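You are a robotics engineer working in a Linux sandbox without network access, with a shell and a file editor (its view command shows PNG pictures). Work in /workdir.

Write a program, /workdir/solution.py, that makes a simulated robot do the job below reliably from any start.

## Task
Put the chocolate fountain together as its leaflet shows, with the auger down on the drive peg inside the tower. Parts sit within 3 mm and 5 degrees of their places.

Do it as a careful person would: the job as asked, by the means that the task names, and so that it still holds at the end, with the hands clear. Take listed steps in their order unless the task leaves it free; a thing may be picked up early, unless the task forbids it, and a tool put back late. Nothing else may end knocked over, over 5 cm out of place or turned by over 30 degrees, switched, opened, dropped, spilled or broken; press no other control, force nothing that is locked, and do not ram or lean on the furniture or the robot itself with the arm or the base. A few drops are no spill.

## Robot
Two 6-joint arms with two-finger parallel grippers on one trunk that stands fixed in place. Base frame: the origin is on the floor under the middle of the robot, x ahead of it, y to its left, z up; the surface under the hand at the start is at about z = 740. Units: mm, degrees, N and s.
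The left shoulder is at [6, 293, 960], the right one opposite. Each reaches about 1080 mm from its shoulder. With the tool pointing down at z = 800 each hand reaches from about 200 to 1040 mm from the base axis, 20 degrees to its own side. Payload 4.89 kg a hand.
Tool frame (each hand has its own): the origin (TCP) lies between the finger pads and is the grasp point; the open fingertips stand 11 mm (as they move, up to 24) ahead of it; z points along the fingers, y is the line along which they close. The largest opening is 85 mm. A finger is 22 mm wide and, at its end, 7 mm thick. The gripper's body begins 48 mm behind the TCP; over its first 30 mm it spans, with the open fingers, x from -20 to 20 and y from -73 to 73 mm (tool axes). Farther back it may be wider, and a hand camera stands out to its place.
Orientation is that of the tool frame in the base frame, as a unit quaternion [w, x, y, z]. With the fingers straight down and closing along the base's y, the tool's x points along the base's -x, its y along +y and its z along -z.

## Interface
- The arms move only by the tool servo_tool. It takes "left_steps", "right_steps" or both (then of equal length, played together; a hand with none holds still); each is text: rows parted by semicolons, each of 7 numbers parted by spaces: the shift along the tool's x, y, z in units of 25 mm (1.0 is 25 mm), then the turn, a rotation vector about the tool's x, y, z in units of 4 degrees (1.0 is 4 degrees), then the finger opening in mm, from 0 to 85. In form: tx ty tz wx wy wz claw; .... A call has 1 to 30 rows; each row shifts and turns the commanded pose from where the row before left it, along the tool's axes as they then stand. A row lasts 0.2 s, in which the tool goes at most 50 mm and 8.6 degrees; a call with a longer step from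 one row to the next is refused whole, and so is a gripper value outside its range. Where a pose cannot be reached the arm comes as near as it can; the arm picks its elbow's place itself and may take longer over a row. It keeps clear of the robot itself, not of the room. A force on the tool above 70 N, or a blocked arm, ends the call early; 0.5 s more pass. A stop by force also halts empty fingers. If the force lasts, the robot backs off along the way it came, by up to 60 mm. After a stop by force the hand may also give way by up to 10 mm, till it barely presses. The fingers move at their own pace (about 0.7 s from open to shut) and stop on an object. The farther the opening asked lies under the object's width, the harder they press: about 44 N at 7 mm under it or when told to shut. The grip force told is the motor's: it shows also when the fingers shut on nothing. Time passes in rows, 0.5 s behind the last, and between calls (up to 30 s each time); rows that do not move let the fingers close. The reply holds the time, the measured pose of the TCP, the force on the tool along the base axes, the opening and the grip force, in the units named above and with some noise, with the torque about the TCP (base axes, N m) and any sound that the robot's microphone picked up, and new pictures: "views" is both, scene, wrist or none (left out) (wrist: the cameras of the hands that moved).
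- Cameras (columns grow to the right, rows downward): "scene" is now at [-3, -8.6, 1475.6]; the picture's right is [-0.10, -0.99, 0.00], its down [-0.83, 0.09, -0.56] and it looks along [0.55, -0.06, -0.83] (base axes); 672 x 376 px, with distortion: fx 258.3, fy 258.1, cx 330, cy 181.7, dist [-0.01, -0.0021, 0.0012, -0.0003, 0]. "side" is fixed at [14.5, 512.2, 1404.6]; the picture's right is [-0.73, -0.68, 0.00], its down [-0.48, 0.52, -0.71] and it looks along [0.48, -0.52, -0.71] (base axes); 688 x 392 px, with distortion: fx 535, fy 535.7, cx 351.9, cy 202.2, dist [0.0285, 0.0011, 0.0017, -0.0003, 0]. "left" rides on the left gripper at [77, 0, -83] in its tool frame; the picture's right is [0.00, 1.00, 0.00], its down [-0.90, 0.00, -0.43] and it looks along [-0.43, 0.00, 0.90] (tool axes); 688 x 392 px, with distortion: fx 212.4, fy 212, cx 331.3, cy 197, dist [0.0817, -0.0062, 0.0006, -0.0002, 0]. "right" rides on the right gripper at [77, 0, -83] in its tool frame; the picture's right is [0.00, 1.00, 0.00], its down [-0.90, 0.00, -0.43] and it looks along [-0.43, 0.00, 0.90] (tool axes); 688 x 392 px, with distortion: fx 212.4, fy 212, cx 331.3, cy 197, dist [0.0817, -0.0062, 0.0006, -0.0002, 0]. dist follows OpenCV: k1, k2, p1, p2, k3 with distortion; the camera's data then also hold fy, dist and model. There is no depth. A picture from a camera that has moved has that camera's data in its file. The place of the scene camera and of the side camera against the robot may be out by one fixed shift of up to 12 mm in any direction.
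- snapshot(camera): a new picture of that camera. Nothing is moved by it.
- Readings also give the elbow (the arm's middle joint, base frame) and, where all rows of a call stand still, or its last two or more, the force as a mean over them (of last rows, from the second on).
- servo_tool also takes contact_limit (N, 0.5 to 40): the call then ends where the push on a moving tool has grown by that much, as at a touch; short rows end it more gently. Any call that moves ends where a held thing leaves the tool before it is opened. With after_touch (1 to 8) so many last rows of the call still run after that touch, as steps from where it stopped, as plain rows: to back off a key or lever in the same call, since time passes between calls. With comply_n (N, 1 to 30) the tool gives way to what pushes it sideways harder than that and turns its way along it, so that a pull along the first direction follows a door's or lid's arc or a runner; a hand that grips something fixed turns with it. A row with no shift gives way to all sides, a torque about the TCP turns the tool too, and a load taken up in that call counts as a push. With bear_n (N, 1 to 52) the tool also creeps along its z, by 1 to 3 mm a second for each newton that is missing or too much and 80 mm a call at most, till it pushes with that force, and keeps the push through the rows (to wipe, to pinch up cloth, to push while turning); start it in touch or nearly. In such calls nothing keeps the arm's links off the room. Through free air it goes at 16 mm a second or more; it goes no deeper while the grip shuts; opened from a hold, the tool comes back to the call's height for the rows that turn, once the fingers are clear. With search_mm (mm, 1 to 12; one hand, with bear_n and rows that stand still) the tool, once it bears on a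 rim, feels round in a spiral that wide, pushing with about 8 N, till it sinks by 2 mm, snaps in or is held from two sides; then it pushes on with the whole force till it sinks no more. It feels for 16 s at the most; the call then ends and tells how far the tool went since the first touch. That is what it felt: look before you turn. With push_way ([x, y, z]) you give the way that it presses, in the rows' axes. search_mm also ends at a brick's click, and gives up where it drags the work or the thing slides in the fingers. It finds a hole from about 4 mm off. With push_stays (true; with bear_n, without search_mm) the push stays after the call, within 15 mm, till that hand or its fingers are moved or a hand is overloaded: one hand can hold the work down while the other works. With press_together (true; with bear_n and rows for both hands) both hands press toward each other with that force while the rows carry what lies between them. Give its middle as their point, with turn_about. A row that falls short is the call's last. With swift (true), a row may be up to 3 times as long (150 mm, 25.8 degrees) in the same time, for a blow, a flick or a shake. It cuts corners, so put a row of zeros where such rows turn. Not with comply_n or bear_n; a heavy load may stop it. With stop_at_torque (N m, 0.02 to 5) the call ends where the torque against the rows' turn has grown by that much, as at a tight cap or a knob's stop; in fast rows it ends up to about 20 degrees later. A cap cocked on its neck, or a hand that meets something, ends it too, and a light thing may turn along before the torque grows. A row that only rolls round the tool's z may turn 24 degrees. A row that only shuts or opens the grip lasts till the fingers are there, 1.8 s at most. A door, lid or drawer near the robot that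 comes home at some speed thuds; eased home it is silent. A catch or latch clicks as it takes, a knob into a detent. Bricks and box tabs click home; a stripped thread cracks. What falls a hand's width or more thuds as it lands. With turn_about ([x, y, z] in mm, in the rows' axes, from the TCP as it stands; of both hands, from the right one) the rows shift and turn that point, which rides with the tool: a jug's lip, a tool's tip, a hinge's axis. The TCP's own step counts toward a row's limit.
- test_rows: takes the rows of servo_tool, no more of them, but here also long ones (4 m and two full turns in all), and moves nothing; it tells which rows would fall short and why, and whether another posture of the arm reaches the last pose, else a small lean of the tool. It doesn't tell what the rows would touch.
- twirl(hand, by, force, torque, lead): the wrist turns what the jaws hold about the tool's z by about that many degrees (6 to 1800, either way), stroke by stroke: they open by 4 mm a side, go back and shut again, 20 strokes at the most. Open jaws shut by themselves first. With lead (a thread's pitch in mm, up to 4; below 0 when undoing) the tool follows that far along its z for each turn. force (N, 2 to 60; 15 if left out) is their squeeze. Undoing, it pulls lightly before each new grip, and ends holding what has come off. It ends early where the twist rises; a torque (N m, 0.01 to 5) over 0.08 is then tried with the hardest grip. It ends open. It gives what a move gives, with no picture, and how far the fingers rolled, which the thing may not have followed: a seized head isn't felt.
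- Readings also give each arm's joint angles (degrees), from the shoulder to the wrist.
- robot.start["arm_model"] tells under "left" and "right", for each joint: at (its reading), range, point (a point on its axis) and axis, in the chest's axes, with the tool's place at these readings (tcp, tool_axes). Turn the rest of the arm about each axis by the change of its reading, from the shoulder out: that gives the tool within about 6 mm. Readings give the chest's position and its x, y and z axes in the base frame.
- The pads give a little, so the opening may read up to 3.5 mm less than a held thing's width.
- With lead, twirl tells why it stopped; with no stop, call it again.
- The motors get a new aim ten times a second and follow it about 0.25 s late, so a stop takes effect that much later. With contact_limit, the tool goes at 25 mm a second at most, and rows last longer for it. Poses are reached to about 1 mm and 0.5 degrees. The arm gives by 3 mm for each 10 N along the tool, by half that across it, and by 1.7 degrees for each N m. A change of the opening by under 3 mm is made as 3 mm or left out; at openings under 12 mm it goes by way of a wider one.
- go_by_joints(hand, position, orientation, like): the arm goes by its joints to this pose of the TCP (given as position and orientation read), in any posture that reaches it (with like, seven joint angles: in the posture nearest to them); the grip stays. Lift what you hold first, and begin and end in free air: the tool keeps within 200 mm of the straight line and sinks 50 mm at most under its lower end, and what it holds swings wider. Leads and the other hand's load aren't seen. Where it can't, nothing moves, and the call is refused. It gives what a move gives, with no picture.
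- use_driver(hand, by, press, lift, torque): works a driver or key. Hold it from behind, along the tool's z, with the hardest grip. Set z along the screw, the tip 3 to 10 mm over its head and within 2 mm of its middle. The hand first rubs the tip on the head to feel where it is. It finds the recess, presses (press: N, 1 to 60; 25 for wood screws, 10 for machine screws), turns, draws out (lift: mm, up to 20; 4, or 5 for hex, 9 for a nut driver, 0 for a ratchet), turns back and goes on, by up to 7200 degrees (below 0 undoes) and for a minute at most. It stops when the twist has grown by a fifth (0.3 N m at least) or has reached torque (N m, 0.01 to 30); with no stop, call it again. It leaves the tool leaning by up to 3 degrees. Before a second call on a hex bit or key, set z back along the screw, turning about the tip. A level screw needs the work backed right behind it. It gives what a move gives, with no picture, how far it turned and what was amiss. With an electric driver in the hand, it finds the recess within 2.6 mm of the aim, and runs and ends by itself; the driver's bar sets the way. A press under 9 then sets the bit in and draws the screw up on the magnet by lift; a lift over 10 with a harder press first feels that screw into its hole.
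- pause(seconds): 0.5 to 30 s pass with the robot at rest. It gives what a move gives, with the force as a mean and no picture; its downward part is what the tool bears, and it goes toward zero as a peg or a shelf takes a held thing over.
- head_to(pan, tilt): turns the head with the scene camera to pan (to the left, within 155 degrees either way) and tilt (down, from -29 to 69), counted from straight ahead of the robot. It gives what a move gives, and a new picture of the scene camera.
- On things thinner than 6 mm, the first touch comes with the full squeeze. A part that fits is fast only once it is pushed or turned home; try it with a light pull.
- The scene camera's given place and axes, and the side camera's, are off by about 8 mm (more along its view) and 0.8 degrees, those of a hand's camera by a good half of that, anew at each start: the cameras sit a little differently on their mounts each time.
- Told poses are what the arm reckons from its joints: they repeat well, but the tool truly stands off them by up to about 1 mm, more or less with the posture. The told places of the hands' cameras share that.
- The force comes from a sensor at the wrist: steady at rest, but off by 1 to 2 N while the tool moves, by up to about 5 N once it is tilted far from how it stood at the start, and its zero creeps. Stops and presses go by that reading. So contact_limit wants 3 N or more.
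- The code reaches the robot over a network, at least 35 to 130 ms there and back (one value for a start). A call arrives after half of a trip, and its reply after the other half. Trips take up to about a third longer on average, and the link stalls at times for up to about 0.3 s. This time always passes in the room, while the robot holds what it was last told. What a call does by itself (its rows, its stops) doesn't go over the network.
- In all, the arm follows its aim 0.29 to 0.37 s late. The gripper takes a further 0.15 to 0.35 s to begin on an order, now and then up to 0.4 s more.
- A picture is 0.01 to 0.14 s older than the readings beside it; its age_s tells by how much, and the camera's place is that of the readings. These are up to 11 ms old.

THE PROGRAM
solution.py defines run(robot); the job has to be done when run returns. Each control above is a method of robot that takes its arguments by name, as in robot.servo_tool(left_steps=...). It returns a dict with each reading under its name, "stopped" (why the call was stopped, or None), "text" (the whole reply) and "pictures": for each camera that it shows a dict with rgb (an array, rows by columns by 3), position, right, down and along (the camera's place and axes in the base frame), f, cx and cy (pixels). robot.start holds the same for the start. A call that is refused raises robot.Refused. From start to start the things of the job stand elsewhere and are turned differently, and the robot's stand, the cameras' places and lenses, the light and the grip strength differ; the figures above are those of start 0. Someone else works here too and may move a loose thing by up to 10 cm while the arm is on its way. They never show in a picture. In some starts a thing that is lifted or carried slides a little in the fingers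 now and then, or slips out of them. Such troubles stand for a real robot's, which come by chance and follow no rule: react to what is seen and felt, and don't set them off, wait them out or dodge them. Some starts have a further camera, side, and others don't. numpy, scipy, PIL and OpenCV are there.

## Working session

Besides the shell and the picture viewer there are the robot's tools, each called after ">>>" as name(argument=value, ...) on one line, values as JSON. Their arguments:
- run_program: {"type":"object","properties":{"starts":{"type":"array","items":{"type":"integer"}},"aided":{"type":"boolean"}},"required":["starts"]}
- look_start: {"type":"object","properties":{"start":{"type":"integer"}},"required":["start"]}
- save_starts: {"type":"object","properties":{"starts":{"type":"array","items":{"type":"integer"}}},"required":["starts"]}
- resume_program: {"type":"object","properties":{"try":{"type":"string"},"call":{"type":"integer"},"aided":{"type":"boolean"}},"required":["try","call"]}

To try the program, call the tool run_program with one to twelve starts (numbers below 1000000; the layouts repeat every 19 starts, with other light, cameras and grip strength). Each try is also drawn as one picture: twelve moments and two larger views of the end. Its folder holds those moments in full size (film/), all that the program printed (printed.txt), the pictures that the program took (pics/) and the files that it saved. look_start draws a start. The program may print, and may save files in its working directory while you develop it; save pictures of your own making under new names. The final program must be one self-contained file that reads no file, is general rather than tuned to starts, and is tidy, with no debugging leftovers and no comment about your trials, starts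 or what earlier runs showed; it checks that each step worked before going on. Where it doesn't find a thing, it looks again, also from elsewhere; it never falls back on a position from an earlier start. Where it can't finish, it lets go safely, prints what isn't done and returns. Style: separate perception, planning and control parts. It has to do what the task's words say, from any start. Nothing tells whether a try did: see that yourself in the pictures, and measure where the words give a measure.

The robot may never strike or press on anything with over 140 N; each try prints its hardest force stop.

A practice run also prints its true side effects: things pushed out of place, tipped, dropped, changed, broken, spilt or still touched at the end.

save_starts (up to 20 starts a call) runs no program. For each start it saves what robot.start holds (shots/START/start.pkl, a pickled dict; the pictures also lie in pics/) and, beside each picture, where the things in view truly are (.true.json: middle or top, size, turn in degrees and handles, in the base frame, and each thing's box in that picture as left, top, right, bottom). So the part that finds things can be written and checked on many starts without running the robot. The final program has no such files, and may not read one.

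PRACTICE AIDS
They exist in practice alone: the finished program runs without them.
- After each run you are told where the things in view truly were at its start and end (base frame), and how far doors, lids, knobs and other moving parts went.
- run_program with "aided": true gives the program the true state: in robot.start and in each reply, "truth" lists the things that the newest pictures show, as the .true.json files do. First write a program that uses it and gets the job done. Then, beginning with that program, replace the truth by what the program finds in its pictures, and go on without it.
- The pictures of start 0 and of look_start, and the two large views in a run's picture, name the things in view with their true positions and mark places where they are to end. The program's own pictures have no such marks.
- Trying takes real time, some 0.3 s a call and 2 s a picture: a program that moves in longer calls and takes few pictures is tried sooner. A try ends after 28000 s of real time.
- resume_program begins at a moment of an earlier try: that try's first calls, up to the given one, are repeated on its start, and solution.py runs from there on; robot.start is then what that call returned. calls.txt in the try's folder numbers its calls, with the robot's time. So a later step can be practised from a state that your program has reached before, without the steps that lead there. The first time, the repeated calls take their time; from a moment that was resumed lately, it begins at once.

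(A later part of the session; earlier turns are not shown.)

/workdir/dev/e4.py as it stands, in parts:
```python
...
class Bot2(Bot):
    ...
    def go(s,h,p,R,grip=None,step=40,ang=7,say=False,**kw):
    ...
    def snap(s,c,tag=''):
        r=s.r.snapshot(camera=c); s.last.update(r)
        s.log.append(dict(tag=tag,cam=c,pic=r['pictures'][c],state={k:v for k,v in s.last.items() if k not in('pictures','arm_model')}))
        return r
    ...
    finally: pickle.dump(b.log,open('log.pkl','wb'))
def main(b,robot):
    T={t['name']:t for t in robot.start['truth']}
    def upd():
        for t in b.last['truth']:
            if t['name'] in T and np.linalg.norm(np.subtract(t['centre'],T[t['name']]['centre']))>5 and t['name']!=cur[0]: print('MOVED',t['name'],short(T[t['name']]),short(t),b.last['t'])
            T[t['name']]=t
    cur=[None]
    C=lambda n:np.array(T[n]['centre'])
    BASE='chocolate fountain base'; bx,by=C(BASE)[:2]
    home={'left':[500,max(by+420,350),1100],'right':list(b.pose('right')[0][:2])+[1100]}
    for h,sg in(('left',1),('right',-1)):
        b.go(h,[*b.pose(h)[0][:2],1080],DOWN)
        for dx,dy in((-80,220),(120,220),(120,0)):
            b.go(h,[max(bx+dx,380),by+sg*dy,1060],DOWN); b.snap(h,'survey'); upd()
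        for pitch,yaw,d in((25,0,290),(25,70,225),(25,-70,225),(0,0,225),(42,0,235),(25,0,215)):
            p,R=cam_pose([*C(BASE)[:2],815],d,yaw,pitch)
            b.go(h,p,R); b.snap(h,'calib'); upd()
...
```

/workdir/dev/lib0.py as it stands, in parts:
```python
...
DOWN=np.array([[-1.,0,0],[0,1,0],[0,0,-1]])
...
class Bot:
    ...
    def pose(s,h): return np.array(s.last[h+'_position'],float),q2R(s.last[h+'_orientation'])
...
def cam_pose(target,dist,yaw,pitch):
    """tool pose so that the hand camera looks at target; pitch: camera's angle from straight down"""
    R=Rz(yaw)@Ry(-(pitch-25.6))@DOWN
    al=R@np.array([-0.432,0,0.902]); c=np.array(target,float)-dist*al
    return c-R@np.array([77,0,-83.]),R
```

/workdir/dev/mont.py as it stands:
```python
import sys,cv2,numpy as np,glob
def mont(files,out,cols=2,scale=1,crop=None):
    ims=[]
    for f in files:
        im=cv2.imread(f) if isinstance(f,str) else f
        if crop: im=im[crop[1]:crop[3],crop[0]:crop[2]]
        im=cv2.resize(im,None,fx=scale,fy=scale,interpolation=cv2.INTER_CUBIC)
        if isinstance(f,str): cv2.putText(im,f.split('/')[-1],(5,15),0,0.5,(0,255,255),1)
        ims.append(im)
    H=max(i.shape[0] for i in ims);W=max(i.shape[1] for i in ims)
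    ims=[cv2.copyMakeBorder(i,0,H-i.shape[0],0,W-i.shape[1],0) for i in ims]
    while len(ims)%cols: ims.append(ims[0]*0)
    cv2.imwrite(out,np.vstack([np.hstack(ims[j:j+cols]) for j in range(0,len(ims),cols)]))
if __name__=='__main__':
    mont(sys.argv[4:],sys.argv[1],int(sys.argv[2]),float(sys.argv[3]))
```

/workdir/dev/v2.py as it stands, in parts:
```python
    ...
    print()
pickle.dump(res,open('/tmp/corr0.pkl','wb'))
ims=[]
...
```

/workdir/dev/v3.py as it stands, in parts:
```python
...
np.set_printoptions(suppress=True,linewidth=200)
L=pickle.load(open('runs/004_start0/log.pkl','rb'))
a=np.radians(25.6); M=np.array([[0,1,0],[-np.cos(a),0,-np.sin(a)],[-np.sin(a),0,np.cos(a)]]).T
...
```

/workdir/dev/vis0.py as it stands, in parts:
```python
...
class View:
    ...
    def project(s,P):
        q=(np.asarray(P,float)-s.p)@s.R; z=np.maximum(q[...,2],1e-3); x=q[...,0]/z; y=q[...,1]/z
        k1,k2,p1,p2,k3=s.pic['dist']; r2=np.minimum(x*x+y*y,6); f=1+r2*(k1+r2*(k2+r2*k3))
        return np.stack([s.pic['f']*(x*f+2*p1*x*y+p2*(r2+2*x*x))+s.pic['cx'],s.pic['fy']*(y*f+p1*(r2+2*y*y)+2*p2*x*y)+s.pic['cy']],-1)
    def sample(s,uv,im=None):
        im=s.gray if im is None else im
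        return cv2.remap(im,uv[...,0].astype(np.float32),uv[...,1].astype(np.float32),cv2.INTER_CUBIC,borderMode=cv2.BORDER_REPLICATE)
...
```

```bash
cd /workdir; for i in 1 2 3 4 6; do echo == $i; grep -vE "MOVED brass|^go |settled|^grip [1-9]|^STOP" runs/006_start$i/printed.txt | sed -e 's/\.0\b//g' -e 's/fountain //' | cut -c1-130 | awk -v i=$i '{ if ((i==1||i==2) && NR>12) exit; print}'; done
```

```text
== 1
grip 0 13.7 40.3 [-0.5, -0.6, 0.6]
white auger shut ([759, 11, 807], 169, 0, [740, 874]) [758.9  11.3 875.3]
   lifted rel [-0.4 -0.4 68.4] ([759, 11, 950], 169, 0, [883, 1017]) w 13.7 t 67.2
   aligned rel [-0.6 -0.2 67.9] ([581, -56, 909], 149, 0, [842, 976]) w 13.7 t 71.8
   down rel [-0.6  0.4 68.5] ([581, -56, 888], 149, 0, [821, 955]) w 13.7 t 73.8
   END white auger ([581, -56, 888], 149, 0, [821, 955])
grip 0 37.6 40.9 [-0.5, -0.6, -0.2]
tower shut ([734, -96, 808], -96, 1, [740, 876]) [732.6 -95.6 866.6]
   lifted rel [-2.  -0.4 58.7] ([735, -96, 1036], -96, 1, [968, 1105]) w 37.6 t 93.6
   aligned rel [-1.6  0.4 58.5] ([582, -55, 1020], -96, 1, [952, 1088]) w 37.6 t 98
   down rel [-1.9  0.4 58.6] ([582, -55, 876], -96, 1, [808, 945]) w 37.6 t 104.8
   END tower ([581, -56, 876], -96, 0, [808, 944])
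== 2
grip 0 13.7 29.9 [0.2, -1, 1]
white auger shut ([441, -1, 807], 54, 0, [740, 874]) [441.2  -1.4 875.8]
   lifted rel [ 0.1  0.1 68.3] ([440, -1, 951], 54, 0, [883, 1018]) w 13.7 t 65.8
   aligned rel [ 0.   0.3 68.4] ([577, -74, 910], 54, 0, [843, 977]) w 13.7 t 70.2
   down rel [-0.1  1.  68.9] ([578, -74, 888], 54, 0, [821, 955]) w 13.7 t 72.3
   END white auger ([578, -74, 888], 54, 0, [821, 955])
grip 0 37.6 29.6 [0.3, -0.3, 1.5]
tower shut ([730, -179, 808], 119, 1, [740, 877]) [ 727.9 -178.9  868. ]
   lifted rel [-3.3  0.2 59.4] ([732, -179, 1038], 119, 1, [969, 1106]) w 37.6 t 93.4
   aligned rel [-3.  -0.7 60.1] ([580, -74, 1021], 119, 1, [953, 1089]) w 37.6 t 97.8
   down rel [-2.1 -0.3 60.2] ([579, -73, 876], 119, 1, [808, 945]) w 37.6 t 104.7
   END tower ([579, -74, 876], 119, 0, [808, 944])
== 3
grip 0 13.6 23 [0.3, -0.3, 0.3]
white auger shut ([692, 279, 807], 168, 0, [740, 874]) [691.8 279.  876. ]
   lifted rel [-0.7  0.1 73.7] ([692, 279, 946], 169, 0, [879, 1013]) w 13.6 t 68.8
   aligned rel [-0.7 -0.1 73.4] ([625, 0, 905], 169, 0, [838, 972]) w 13.6 t 74.1
   down rel [-0.4  0.1 73.6] ([625, 0, 888], 169, 0, [821, 955]) w 13.6 t 76
   END white auger ([625, 0, 888], 169, 0, [821, 955])
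grip 0 37.5 22.7 [0.4, -0.3, 0.6]
tower shut ([479, 17, 808], -172, 0, [740, 876]) [478.3  17.2 868.6]
   lifted rel [-1.1 -0.9 60.9] ([480, 16, 1038], -172, 0, [970, 1107]) w 37.5 t 91.3
   aligned rel [-0.6 -0.6 60.2] ([626, 0, 1021], -172, 0, [953, 1089]) w 37.5 t 95.6
   down rel [-1.2 -0.1 60.2] ([626, 0, 876], -172, 0, [808, 944]) w 37.5 t 102.8
   END tower ([625, 0, 876], -172, 0, [808, 944])
grip 0 52.1 22.2 [-0.4, 0.1, 1.3]
large tier shut ([523, 241, 761], -86, 0, [740, 782]) [521.5 240.9 789.3]
   lifted rel [ -1.9   4.  181.9] ([523, 244, 761], -83, 0, [740, 782]) w 34.4 t 118.9
MOVED white auger ([625, 0, 888], 169, 0, [821, 955]) ([632, -19, 884], 158, 18, [813, 954]) 125.7
MOVED tower ([625, 0, 876], -172, 0, [808, 944]) ([631, -17, 880], -171, 18, [806, 954]) 125.7
   aligned rel [102.4 245.  240.4] ([523, 244, 761], -83, 0, [740, 782]) w 0 t 125.7
LOST large tier
([523, 244, 761], -83, 0, [740, 782])
grip 0 45.6 22.7 [0, -1, -0.3]
small tier shut ([624, -301, 758], -100, 0, [740, 776]) [ 623.5 -301.4  783.8]
   lifted rel [ -1.2  -0.4 254.3] ([624, -302, 758], -106, 0, [740, 776]) w 11.2 t 144.5
   aligned rel [  -0.8 -301.4  239.7] ([624, -302, 758], -106, 0, [740, 776]) w 0 t 149.6
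LOST small tier
([624, -302, 758], -106, 0, [740, 776])
grip 0 55.2 22.3 [0.5, -0.7, 0.1]
crown shut ([683, -161, 754], -63, 0, [740, 768]) [ 682.7 -161.3  767.5]
   lifted rel [-0.4  0.4 14. ] ([683, -161, 984], -63, 0, [970, 999]) w 55.2 t 166.6
   aligned rel [ 0.1  1.  13.9] ([625, 1, 967], -140, 0, [953, 981]) w 54.2 t 172.5
   down rel [ 0.4  0.3 13.1] ([625, 0, 964], -139, 2, [949, 980]) w 54.2 t 173.8
   END crown ([601, 61, 836], -176, 140, [803, 870])
== 4
grip 0 13.9 44.3 [-0.3, -0.9, 0.8]
white auger shut ([843, 111, 807], 129, 0, [740, 874]) [843.6 110.5 875.9]
   lifted rel [ 0.4  0.1 68.8] ([843, 111, 950], 126, 0, [883, 1017]) w 13.6 t 66
   aligned rel [ 0.3  0.1 68.7] ([669, -51, 910], 126, 0, [843, 977]) w 13.6 t 70.8
   down rel [ 0.9 -0.  69.3] ([669, -51, 888], 126, 0, [821, 955]) w 13.6 t 72.8
   END white auger ([669, -51, 888], 126, 0, [821, 955])
grip 0 37.5 43.9 [-0.3, 0.2, 0.6]
tower shut ([822, -56, 808], 170, 0, [740, 876]) [822.2 -56.1 868.2]
   lifted rel [-1.000e-01  2.600e+00  1.352e+02] ([821, -54, 809], 166, 3, [739, 879]) w 0 t 86.8
LOST tower
([823, -57, 808], 166, 0, [740, 876])
grip 0 52.1 43.7 [-0.5, -0.1, 0.1]
large tier shut ([599, 238, 761], 174, 0, [740, 782]) [599.  237.6 789.3]
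   lifted rel [-0.4  0.1 28.4] ([599, 238, 990], 174, 0, [969, 1011]) w 52.1 t 104.2
   aligned rel [-0.4 -0.4 27.8] ([670, -51, 974], 174, 0, [953, 995]) w 52.1 t 109.1
   down rel [ 0.  -0.1 28.2] ([670, -51, 878], 174, 0, [857, 899]) w 52.1 t 114.1
   END large tier ([670, -51, 830], 174, 1, [808, 853])
grip 0 45.9 43.5 [0.1, 0.9, 1]
small tier shut ([593, -285, 758], -175, 0, [740, 776]) [ 593.8 -285.3  783.8]
   lifted rel [ 1.3  0.4 26. ] ([592, -285, 987], -175, 0, [969, 1005]) w 45.9 t 133.2
   aligned rel [ 0.7  0.2 25.8] ([669, -50, 971], -175, 0, [953, 989]) w 45.9 t 138
   down rel [ 1.1 -0.  25.9] ([669, -50, 899], -175, 0, [881, 917]) w 45.9 t 141.7
   END small tier ([669, -50, 852], -174, 1, [832, 871])
grip 0 53.6 44.5 [-0.6, 0.9, 0.8]
crown shut ([745, -248, 754], -45, 0, [740, 768]) [ 746.5 -248.7  767. ]
   lifted rel [ 0.9  0.  12.8] ([745, -249, 983], -45, 0, [969, 997]) w 53.6 t 157.8
   aligned rel [ 0.8  0.4 13. ] ([669, -50, 966], -45, 0, [952, 980]) w 53.6 t 162.4
   down rel [ 0.6  0.8 12.8] ([669, -50, 942], -45, 0, [928, 956]) w 53.6 t 164.3
MOVED white auger ([669, -51, 888], 126, 0, [821, 955]) ([670, -58, 888], 127, 6, [819, 957]) 167.3
   END crown ([668, -61, 924], -50, 33, [892, 955])
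== 6
grip 0 14 35.4 [-0.4, 0.3, 0.1]
white auger shut ([624, 67, 817], -135, 0, [750, 884]) [624.4  67.3 886. ]
   lifted rel [ 0.2 -0.2 68.6] ([624, 67, 950], -135, 0, [883, 1017]) w 14 t 65.3
   aligned rel [-0.1 -0.3 68.7] ([441, 18, 909], -135, 0, [842, 976]) w 14 t 69.8
   down rel [ 0.5  0.4 68.8] ([441, 19, 887], -135, 0, [820, 954]) w 14 t 71.7
   END white auger ([441, 19, 875], -153, 0, [808, 942])
grip 0 37.5 35.1 [0.1, -0.4, 0.1]
tower shut ([529, -244, 808], 74, 0, [740, 876]) [ 527.8 -243.8  868.3]
   lifted rel [ -1.6  -0.8 199.7] ([529, -244, 900], 84, 0, [832, 968]) w 37.2 t 89.8
   aligned rel [ -89.1 -263.2  272.6] ([529, -244, 808], 87, 0, [740, 876]) w 0 t 94.2
LOST tower
([529, -244, 808], 87, 0, [740, 876])
grip 0 51.5 36.1 [-0.2, 0.2, 0.4]
large tier shut ([409, 221, 761], -171, 0, [740, 782]) [407.7 220.7 791.9]
   lifted rel [-1.4 -0.5 30.9] ([409, 221, 992], -171, 0, [971, 1013]) w 51.5 t 112.7
   aligned rel [-1.3 -0.  34.5] ([441, 19, 972], -169, 0, [950, 993]) w 51.5 t 117.2
   down rel [-1.1 -0.6 35.1] ([441, 18, 865], -169, 0, [844, 886]) w 51.5 t 122.2
   END large tier ([441, 19, 830], -169, 1, [809, 852])
grip 0 46 35 [0.2, -0.1, 0.2]
small tier shut ([399, -151, 758], 91, 0, [740, 776]) [ 399.3 -150.9  783.6]
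   lifted rel [ 1.2 -0.  25.5] ([399, -152, 988], 91, 0, [970, 1006]) w 46 t 141.8
   aligned rel [ 1.   0.6 25.5] ([440, 20, 971], 51, 0, [953, 989]) w 46 t 146.4
   down rel [ 0.4 -0.1 25.4] ([441, 20, 900], 51, 0, [882, 918]) w 46 t 150
   END small tier ([441, 22, 852], 55, 3, [830, 874])
grip 0 53.5 35.6 [0.2, 0.1, 2.8]
crown shut ([621, -126, 754], 74, 0, [740, 768]) [ 621.3 -126.4  766.9]
   lifted rel [-0.2  1.7 24. ] ([621, -125, 972], 75, 4, [956, 989]) w 53.5 t 165.5
   aligned rel [ 0.3  1.7 23.5] ([441, 21, 956], 75, 7, [938, 974]) w 53.5 t 169.9
   down rel [ 0.6  2.7 23.9] ([441, 22, 931], 75, 7, [913, 949]) w 53.5 t 171.7
   END crown ([447, 21, 907], 39, 36, [875, 940])
```

```bash
cd /workdir; for i in 3 4 6; do echo == $i; grep -vE "MOVED brass" runs/006_start$i/printed.txt | grep -A1 -E "^STOP" | grep -v "force on the tool changed" | grep -A1 STOP | cut -c1-260; done; grep -h "settled" runs/006_start[1-6]/printed.txt | cut -c11- | paste -sd' ' | cut -c1-1500; python3 - <<'EOF'
import pickle,cv2,numpy as np,sys
sys.path.insert(0,'dev')
from mont import mont
ims=[]
for s,keys in((3,['auger shut','auger lifted','large fountain tier shut','small fountain tier shut']),(6,['large fountain tier shut','large fountain tier aligned','crown shut','crown lifted','crown aligned','tower shut'])):
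    for l in pickle.load(open(f'runs/006_start{s}/log.pkl','rb')):
        if any(k in l['tag'] for k in keys):
            im=l['pic']['rgb'][100:350,205:455,::-1].copy(); im=cv2.resize(im,None,fx=1.3,fy=1.3); cv2.putText(im,str(s)+' '+l['tag'],(5,315),0,0.5,(0,255,255),1); ims.append(im)
mont(ims,'/tmp/a.png',5)
EOF
```

```text
== 3
STOP stopped in row 5 (left hand): the held thing left the tool; the commanded pose is now the measured one
go left [ 523.   241.  1019.3] err [ -1.5  -0.3 -76.4] [-0.23  0.11 -0.11] w 34.4 t 118.9
--
STOP stopped in row 6 (right hand): the held thing left the tool; the commanded pose is now the measured one
   lifted rel [ -1.2  -0.4 254.3] ([624.0, -302.0, 758.0], -106.0, 0, [740.0, 776.0]) w 11.2 t 144.5
== 4
STOP stopped in row 4 (left hand): the held thing left the tool; the commanded pose is now the measured one
go left [ 822.   -56.  1098.2] err [  -1.2    0.4 -154. ] [-0.39 -0.42 -0.08] w 0.0 t 86.8
== 6
STOP stopped in row 1 (right hand): the held thing left the tool; the commanded pose is now the measured one
go right [ 441.    19.  1098.3] err [  83.9 -254.3    0.6] [0.   0.11 0.  ] w 9.2 t 90.5
 [-0.3  0.3 -1.4] [-0.11  0.23  0.  ]  [-0.5  0.7 -1.1] [-0.11  0.11  0.  ]  [-1.3 -0.4  0. ] [0.23 0.   0.  ]  [ 0.   0.4 -1.6] [0.   0.11 0.  ]  [-0.3  0.4 -0.4] [-0.34  0.11  0.  ]  [-0.7 -0.3 -0.4] [0.   0.23 0.  ]  [-0.8  0.6  0.1] [ 0.11  0.23 -0.11]  [-0.2 -0.7 -1.5] [ 0.23  0.23 -0.11]  [-0.3  0.5  1.1] [0.23 0.   0.23]  [-0.2  0.4 -0.6] [-0.11  0.23 -0.23]  [-0.7  0.2 -0.6] [-0.11  0.   -0.11]  [ 0.5  0.2 -0.4] [ 0.34  0.11 -0.11]  [ 0.4 -0.2 -0.1] [-0.23  0.11 -0.11]  [ 0.2 -0.1  0.3] [-0.11  0.34 -0.11]  [0.1 0.  0.4] [ 0.    0.11 -0.23]  [ 0.3  0.2 -0.2] [-0.23  0.   -0.34]  [ 0.7  0.3 -0.5] [0.23 0.11 0.23]  [0.6 0.8 0. ] [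 0.   -0.11 -0.11]  [ 0.7  0.6 -1. ] [ 0.   -0.23 -0.11]  [-0.2  1.  -1.2] [0. 0. 0.]  [ 0.8  0.2 -0.5] [0.11 0.11 0.11]  [-0.4  0.4  0.2] [0. 0. 0.]  [-0.3 -0.4 -0. ] [0. 0. 0.]  [ 0.  -0.4 -1.3] [-0.23  0.11 -0.11]  [-0.6 -0.3  0. ] [0.11 0.11 0.  ]  [-1.3  0.1  1.6] [-0.11  0.    0.  ]  [ 0.   0.3 -0.1] [ 0.11  0.   -0.11]  [ 0.3  0.3 -0.4] [ 0.11  0.   -0.11]
```

View /tmp/a.png

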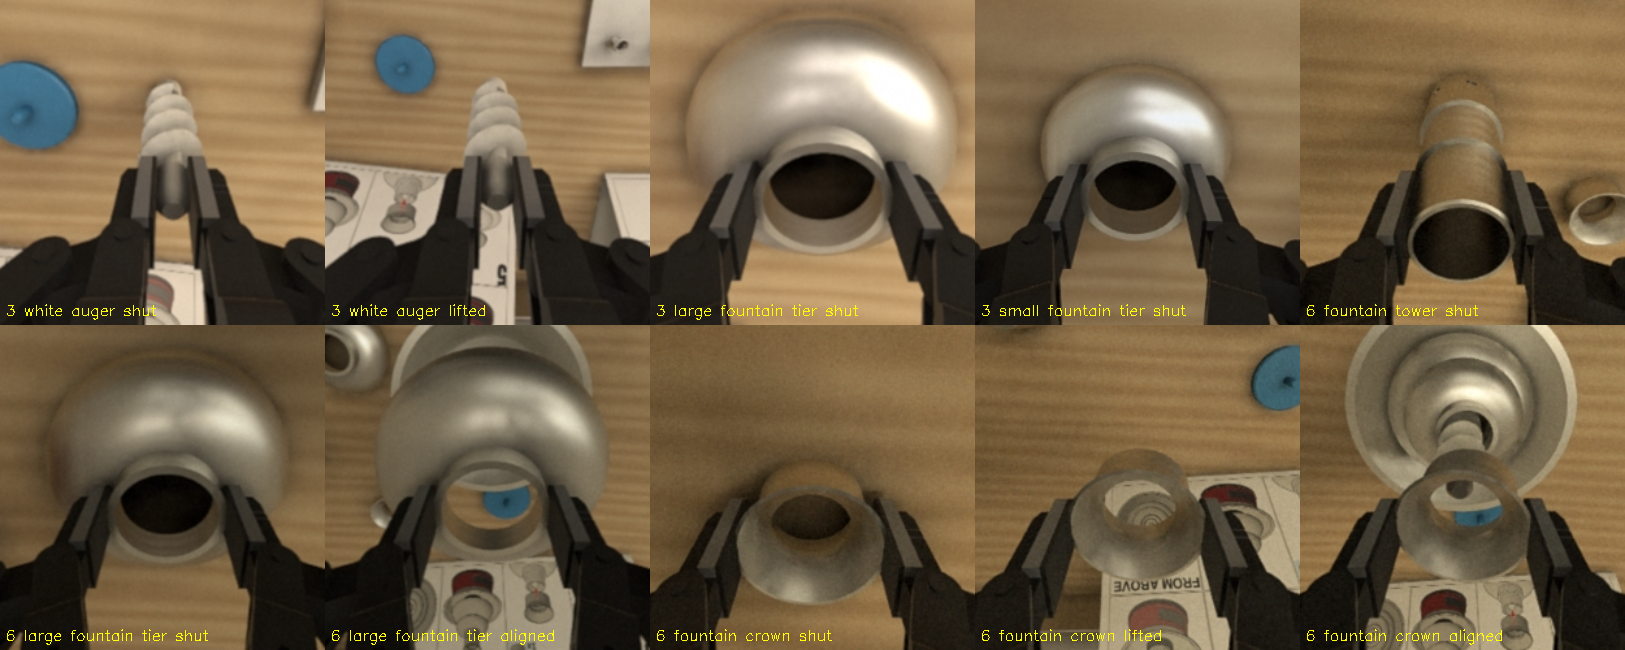

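```bash
cd /workdir; cat > dev/v4.py <<'EOF'
import sys; sys.path.insert(0,'/workdir/dev')
from vis0 import *
from mont import mont
ims=[]
for s,idx in((1,5),(3,4),(5,5),(6,14),(2,13)):
    L=pickle.load(open(f'runs/006_start{s}/log.pkl','rb'))
    l=L[idx]; im=l['pic']['rgb'].astype(np.float32); b=cv2.GaussianBlur(im,(0,0),0.8)+8
    lg=np.log(b); a=lg[...,0]-lg[...,2]; g=lg[...,1]-(lg[...,0]+lg[...,2])/2
    a0=np.median(a[:230]); g0=np.median(g[:230]); print(s,l['tag'],a0,g0,np.median(im[:230],axis=(0,1)),np.percentile(a[:230],[30,70,90]))
    v=np.dstack([128+(a0-a)*300,128+(g-g0)*600+(a0-a)*300,128+(a0-a)*300]).clip(0,255).astype(np.uint8)
    ims+=[l['pic']['rgb'][:290,:,::-1],v[:290]]
mont(ims,'/tmp/a.png',2)
EOF
python3 dev/v4.py
```

```text
1 survey 0.58932805 0.053165436 [157. 121.  83.] [0.4496398  0.6208849  0.65710883]
3 survey 0.45923758 0.04977393 [152. 127.  93.] [0.23456626 0.51721697 0.56292257]
5 survey 0.5654354 0.054871082 [137. 108.  76.] [0.30221004 0.61109653 0.64801893]
6 survey 0.6204665 0.09407878 [133. 110.  72.] [0.39264984 0.65209451 0.68749828]
2 survey 0.34660506 0.040657997 [128. 106.  78.] [0.29106209 0.57842703 0.63067541]
```

View /tmp/a.png

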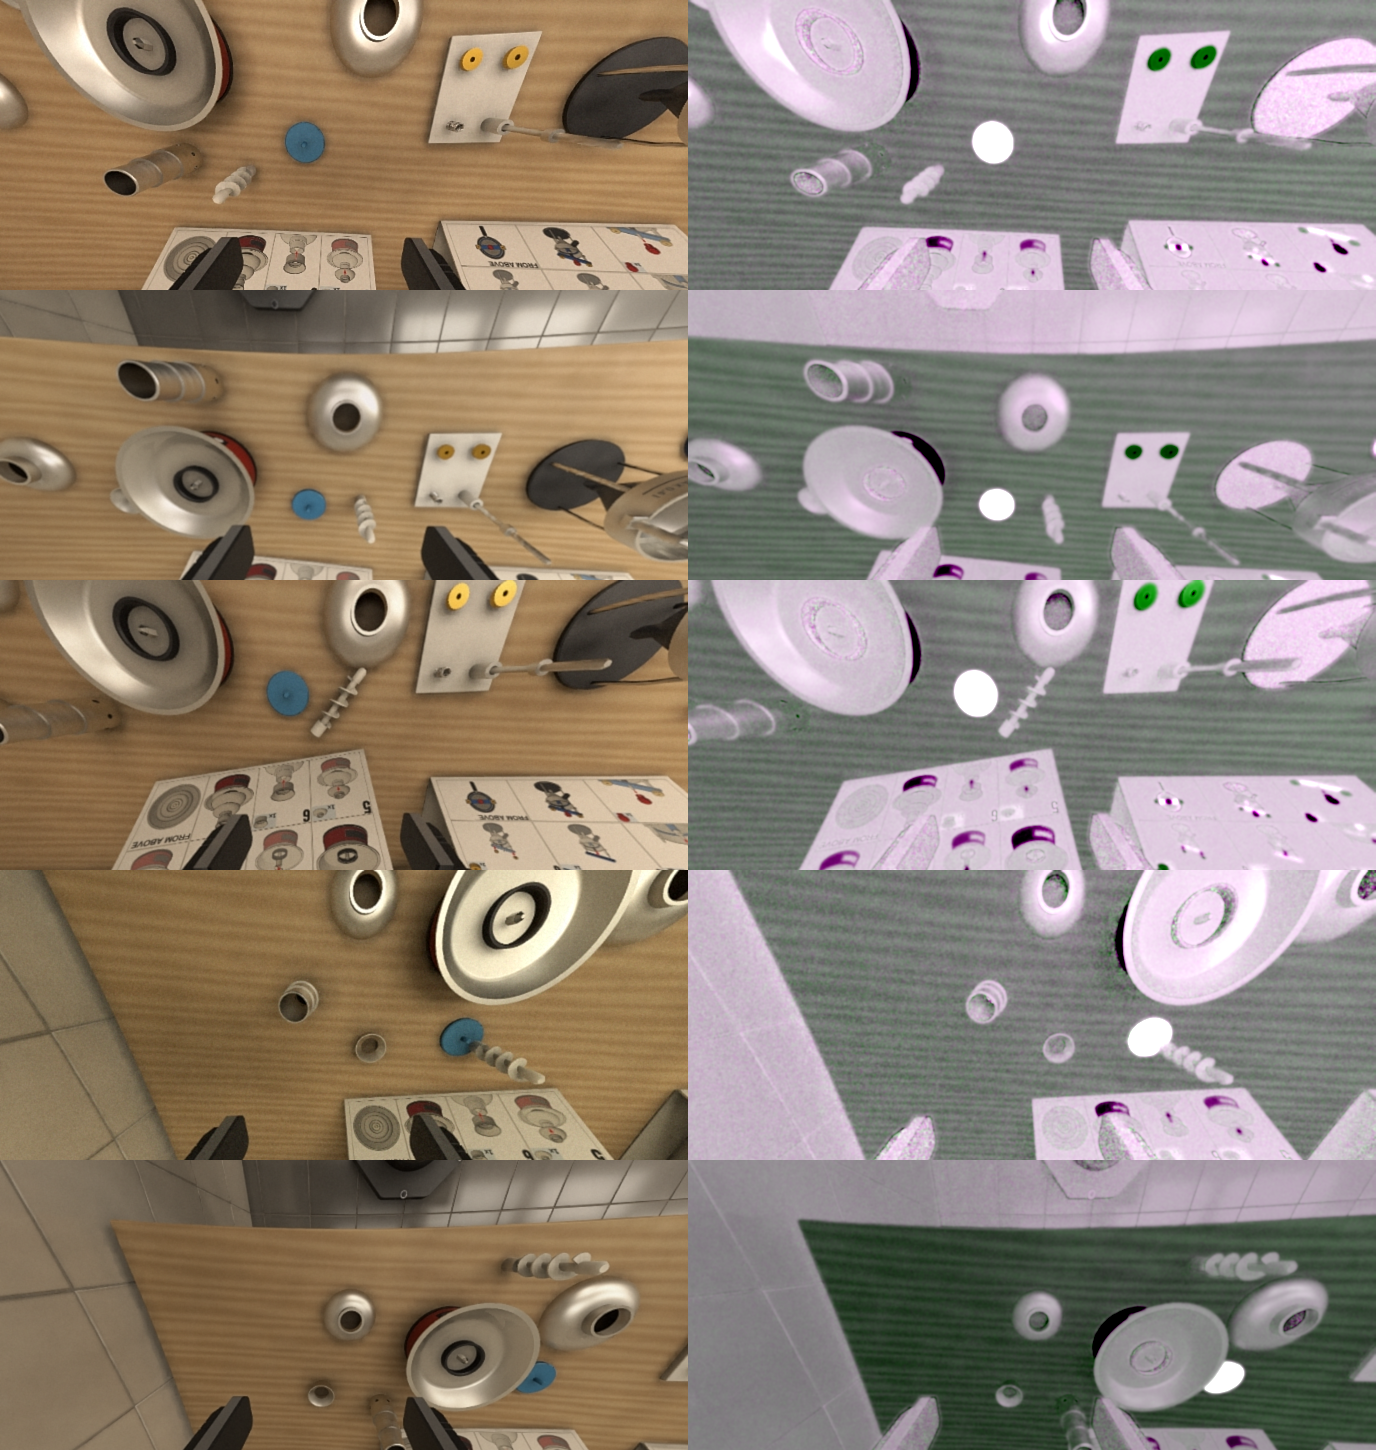

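```bash
cd /workdir; cat > dev/v5.py <<'EOF'
import sys; sys.path.insert(0,'/workdir/dev')
from vis0 import *
from mont import mont
L=pickle.load(open('runs/004_start0/log.pkl','rb')); res=pickle.load(open('/tmp/corr0.pkl','rb'))
def side(l,c,hw,z0,z1,k=5):
    v=View(l['pic'],res[l['cam']]); d=v.p[:2]-c; d/=np.linalg.norm(d); t=np.array([-d[1],d[0]]); print('azimuth of cam',np.degrees(np.arctan2(d[1],d[0])))
    s,z=np.meshgrid(np.arange(-hw,hw,1/k),np.arange(z1,z0,-1/k))
    uv=v.project(np.dstack([c[0]+s*t[0],c[1]+s*t[1],z]))
    im=v.sample(uv,l['pic']['rgb'][:,:,::-1].copy()); im=cv2.normalize(im,None,0,255,cv2.NORM_MINMAX)
    for zz in range(z0+10-z0%10,z1,10):
        y=int((z1-zz)*k); im[y,::4]=(0,255,0); cv2.putText(im,str(zz-740),(0,y),0,0.4,(0,255,0))
    for ss in range(-hw+hw%10,hw,10): im[::4,int((ss+hw)*k)]=(0,255,0)
    return im
ims=[side(L[15],np.array([480,171.]),25,730,885),side(L[14],np.array([480,171.]),25,730,885),side(L[31],np.array([639.4,-244.2]),35,730,885),side(L[28],np.array([637,-59.7]),35,730,885),side(L[25],np.array([403.5,-201.7]),55,730,885)]
cv2.imwrite('/tmp/a.png',np.hstack(ims))
EOF
python3 dev/v5.py
```

```text
azimuth of cam 110.98012159256179
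azimuth of cam 110.81194064350194
azimuth of cam -179.64958434503703
azimuth of cam -89.24280932120296
azimuth of cam -159.3196466587604
```

View /tmp/a.png

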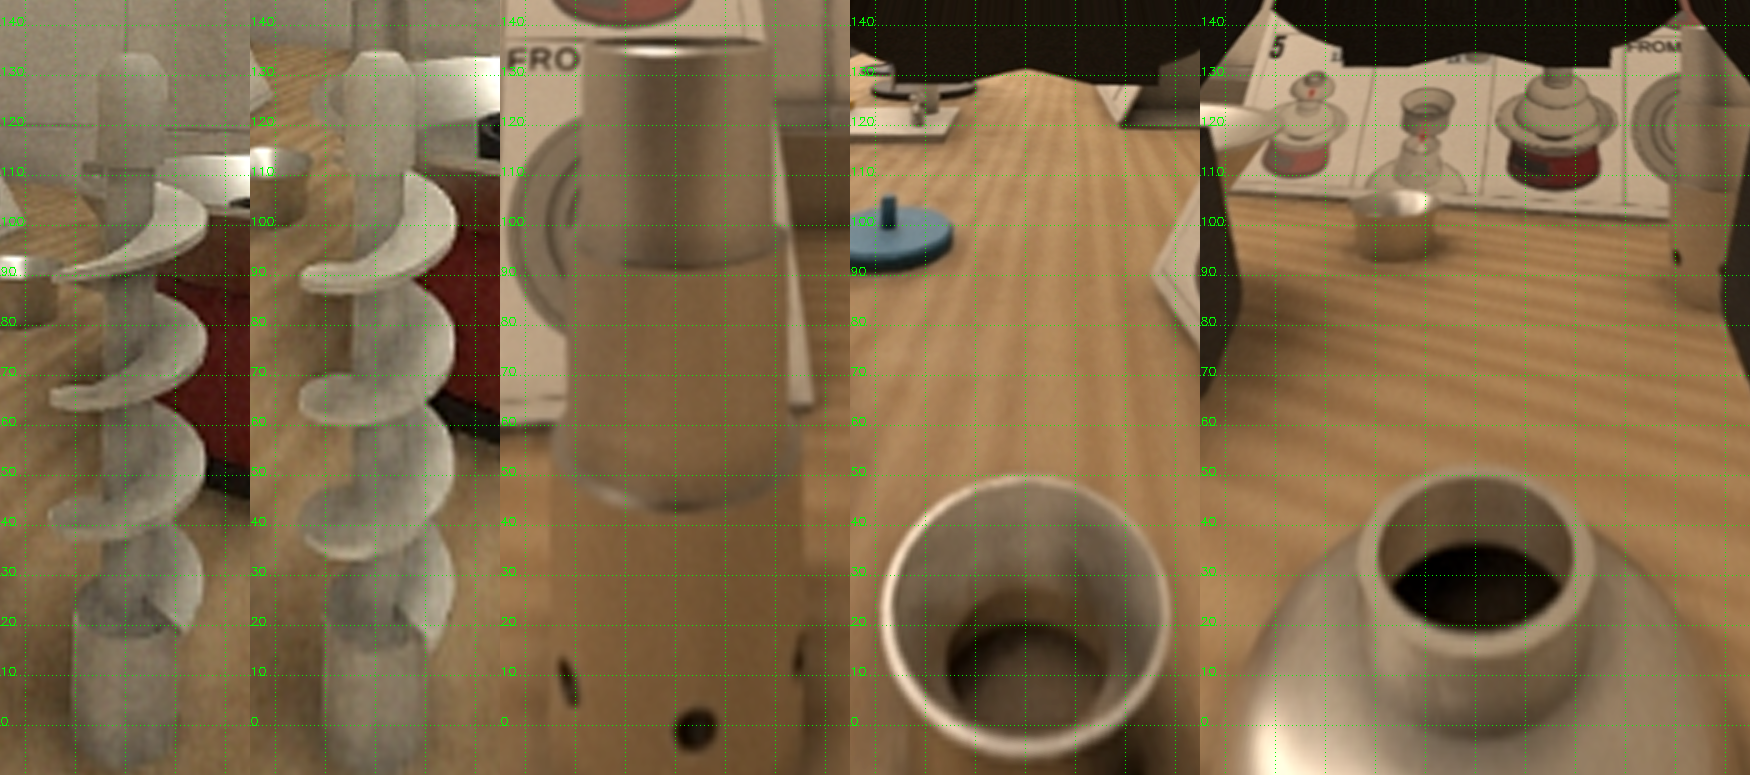

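```bash
cd /workdir; python3 - <<'EOF'
s=open('dev/e4.py').read()
head=s[:s.index('def main(b,robot):')]
open('dev/lib1.py','w').write(open('dev/lib0.py').read()+head+'''
_f=open('dbg.txt','w')
def print(*a,**k): _f.write(' '.join(str(x) for x in a)+'\\n'); _f.flush()
def said(r): return [l for l in r['text'].split('\\n') if not l.startswith(('t:','left_','right_','chest','head','left joints','right joints'))]
''')
EOF
cat > dev/e5.py <<'EOF'
def main(b,robot):
    T={t['name']:t for t in robot.start['truth']}
    C=lambda n:np.array(T[n]['centre'])
    BASE='chocolate fountain base'; bx,by=C(BASE)[:2]
    home={'left':[500,max(by+420,350),1100],'right':list(b.pose('right')[0][:2])+[1100]}
    for h,sg in(('left',1),('right',-1)):
        b.go(h,[*b.pose(h)[0][:2],1080],DOWN)
        for dx,dy in((-80,220),(120,220),(120,0)):
            b.go(h,[max(bx+dx,380),by+sg*dy,1060],DOWN); b.snap(h,'survey')
        for pitch,yaw,d in((25,0,290),(25,70,225),(25,-70,225),(0,0,225),(42,0,235),(25,0,215)):
            p,R=cam_pose([*C(BASE)[:2],815],d,yaw,pitch)
            b.go(h,p,R); b.snap(h,'calib')
        if h=='left':
            a=C('white auger'); u=(a[:2]-[bx,by])/np.linalg.norm(a[:2]-[bx,by])
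            for d in(0,50,100):
                b.go(h,[a[0]+77+d*u[0],a[1]+d*u[1],915],DOWN); b.snap(h,'auger above')
        b.go(h,[bx,by,1080],DOWN); b.go(h,home[h],DOWN)
EOF
cat dev/lib1.py dev/e5.py > solution.py
```

```text
(no output)
```

>>> run_program(starts=[13,15,16], aided=true)

```text
start 13: the program ran to its end; ended at 62 s after 48 calls; force stops 0; side effects: none; picture: runs/007_start13/film.png
truly, at the start (base frame, mm): chocolate fountain base middle [546.0, -165.0, 787.0], turned 98.0 degrees; white auger middle [503.0, 125.0, 754.0], turned -123.0 degrees; fountain tower middle [387.0, -109.0, 808.0], turned 26.0 degrees; large fountain tier middle [432.0, 60.0, 761.0], turned -44.0 degrees; small fountain tier middle [479.0, -441.0, 758.0], turned -82.0 degrees; fountain crown middle [541.0, -330.0, 754.0], turned -166.0 degrees; drying peg middle [646.0, 98.0, 754.0], turned -100.0 degrees
truly, at the end (base frame, mm): chocolate fountain base middle [546.0, -165.0, 787.0], turned 98.0 degrees; white auger middle [503.0, 125.0, 754.0], turned -123.0 degrees; fountain tower middle [387.0, -109.0, 808.0], turned 26.0 degrees; large fountain tier middle [432.0, 60.0, 761.0], turned -44.0 degrees; small fountain tier middle [479.0, -441.0, 758.0], turned -82.0 degrees; fountain crown middle [541.0, -330.0, 754.0], turned -166.0 degrees; piston rod middle [575.0, 380.0, 838.0], turned -90.0 degrees; brass thumb nut middle [485.0, 320.0, 756.0], turned 90.0 degrees; brass thumb nut middle [485.0, 380.0, 756.0], turned 90.0 degrees; coil spring middle [575.0, 320.0, 765.0], turned -90.0 degrees; white parts board middle [530.0, 350.0, 765.0], turned -90.0 degrees; glaze depositor middle [505.0, 560.0, 842.0], turned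 -90.0 degrees

start 15: the program ran to its end; ended at 63 s after 48 calls; force stops 0; side effects: none; picture: runs/007_start15/film.png
truly, at the start (base frame, mm): chocolate fountain base middle [586.0, -61.0, 787.0], turned -176.0 degrees; white auger middle [614.0, 36.0, 754.0], turned -118.0 degrees; fountain tower middle [606.0, -215.0, 808.0], turned -68.0 degrees; large fountain tier middle [371.0, 100.0, 761.0], turned 151.0 degrees; small fountain tier middle [451.0, -259.0, 758.0], turned 79.0 degrees; fountain crown middle [581.0, -347.0, 754.0], turned -3.0 degrees; drying peg middle [522.0, 127.0, 754.0], turned -76.0 degrees; fountain leaflet middle [838.0, -22.0, 873.0], turned -84.0 degrees; piston rod middle [525.0, 430.0, 838.0], turned -90.0 degrees; coil spring middle [525.0, 370.0, 765.0], turned -90.0 degrees; brass thumb nut middle [435.0, 370.0, 756.0], turned 90.0 degrees
truly, at the end (base frame, mm): chocolate fountain base middle [586.0, -61.0, 787.0], turned -176.0 degrees; white auger middle [614.0, 36.0, 754.0], turned -118.0 degrees; fountain tower middle [606.0, -215.0, 808.0], turned -68.0 degrees; large fountain tier middle [371.0, 100.0, 761.0], turned 151.0 degrees; small fountain tier middle [451.0, -259.0, 758.0], turned 79.0 degrees; fountain crown middle [581.0, -347.0, 754.0], turned -3.0 degrees; piston rod middle [525.0, 430.0, 838.0], turned -90.0 degrees; coil spring middle [525.0, 370.0, 765.0], turned -90.0 degrees; brass thumb nut middle [435.0, 370.0, 756.0], turned 90.0 degrees; brass thumb nut middle [435.0, 430.0, 756.0], turned 90.0 degrees; white parts board middle [480.0, 400.0, 765.0], turned -90.0 degrees; glaze depositor middle [455.0, 610.0, 842.0], turned -90.0 degrees; drying peg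 middle [522.0, 127.0, 754.0], turned -76.0 degrees

start 16: the program ran to its end; ended at 60 s after 48 calls; force stops 0; side effects: none; picture: runs/007_start16/film.png
truly, at the start (base frame, mm): chocolate fountain base middle [387.0, 17.0, 787.0], turned -92.0 degrees; white auger middle [523.0, 108.0, 807.0], turned 124.0 degrees; fountain tower middle [495.0, -315.0, 808.0], turned -58.0 degrees; large fountain tier middle [302.0, 242.0, 761.0], turned -46.0 degrees; small fountain tier middle [323.0, -176.0, 758.0], turned -33.0 degrees; fountain crown middle [400.0, -328.0, 754.0], turned -45.0 degrees; fountain leaflet middle [703.0, -14.0, 873.0], turned -79.0 degrees; drying peg middle [455.0, 170.0, 754.0], turned -90.0 degrees
truly, at the end (base frame, mm): chocolate fountain base middle [387.0, 17.0, 787.0], turned -92.0 degrees; white auger middle [523.0, 108.0, 807.0], turned 124.0 degrees; fountain tower middle [495.0, -315.0, 808.0], turned -58.0 degrees; large fountain tier middle [302.0, 242.0, 761.0], turned -46.0 degrees; small fountain tier middle [323.0, -176.0, 758.0], turned -33.0 degrees; fountain crown middle [400.0, -328.0, 754.0], turned -45.0 degrees; piston rod middle [425.0, 480.0, 838.0], turned -90.0 degrees; coil spring middle [425.0, 420.0, 765.0], turned -90.0 degrees; white parts board middle [380.0, 450.0, 765.0], turned -90.0 degrees; brass thumb nut middle [335.0, 420.0, 756.0], turned 90.0 degrees; brass thumb nut middle [335.0, 480.0, 756.0], turned 90.0 degrees; glaze depositor middle [355.0, 660.0, 842.0], turned -90.0 degrees; depositor leaflet middle [713.0, 660.0, 873.0], turned -90.0 degrees; drying peg middle [455.0, 170.0, 754.0], turned -90.0 degrees
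```

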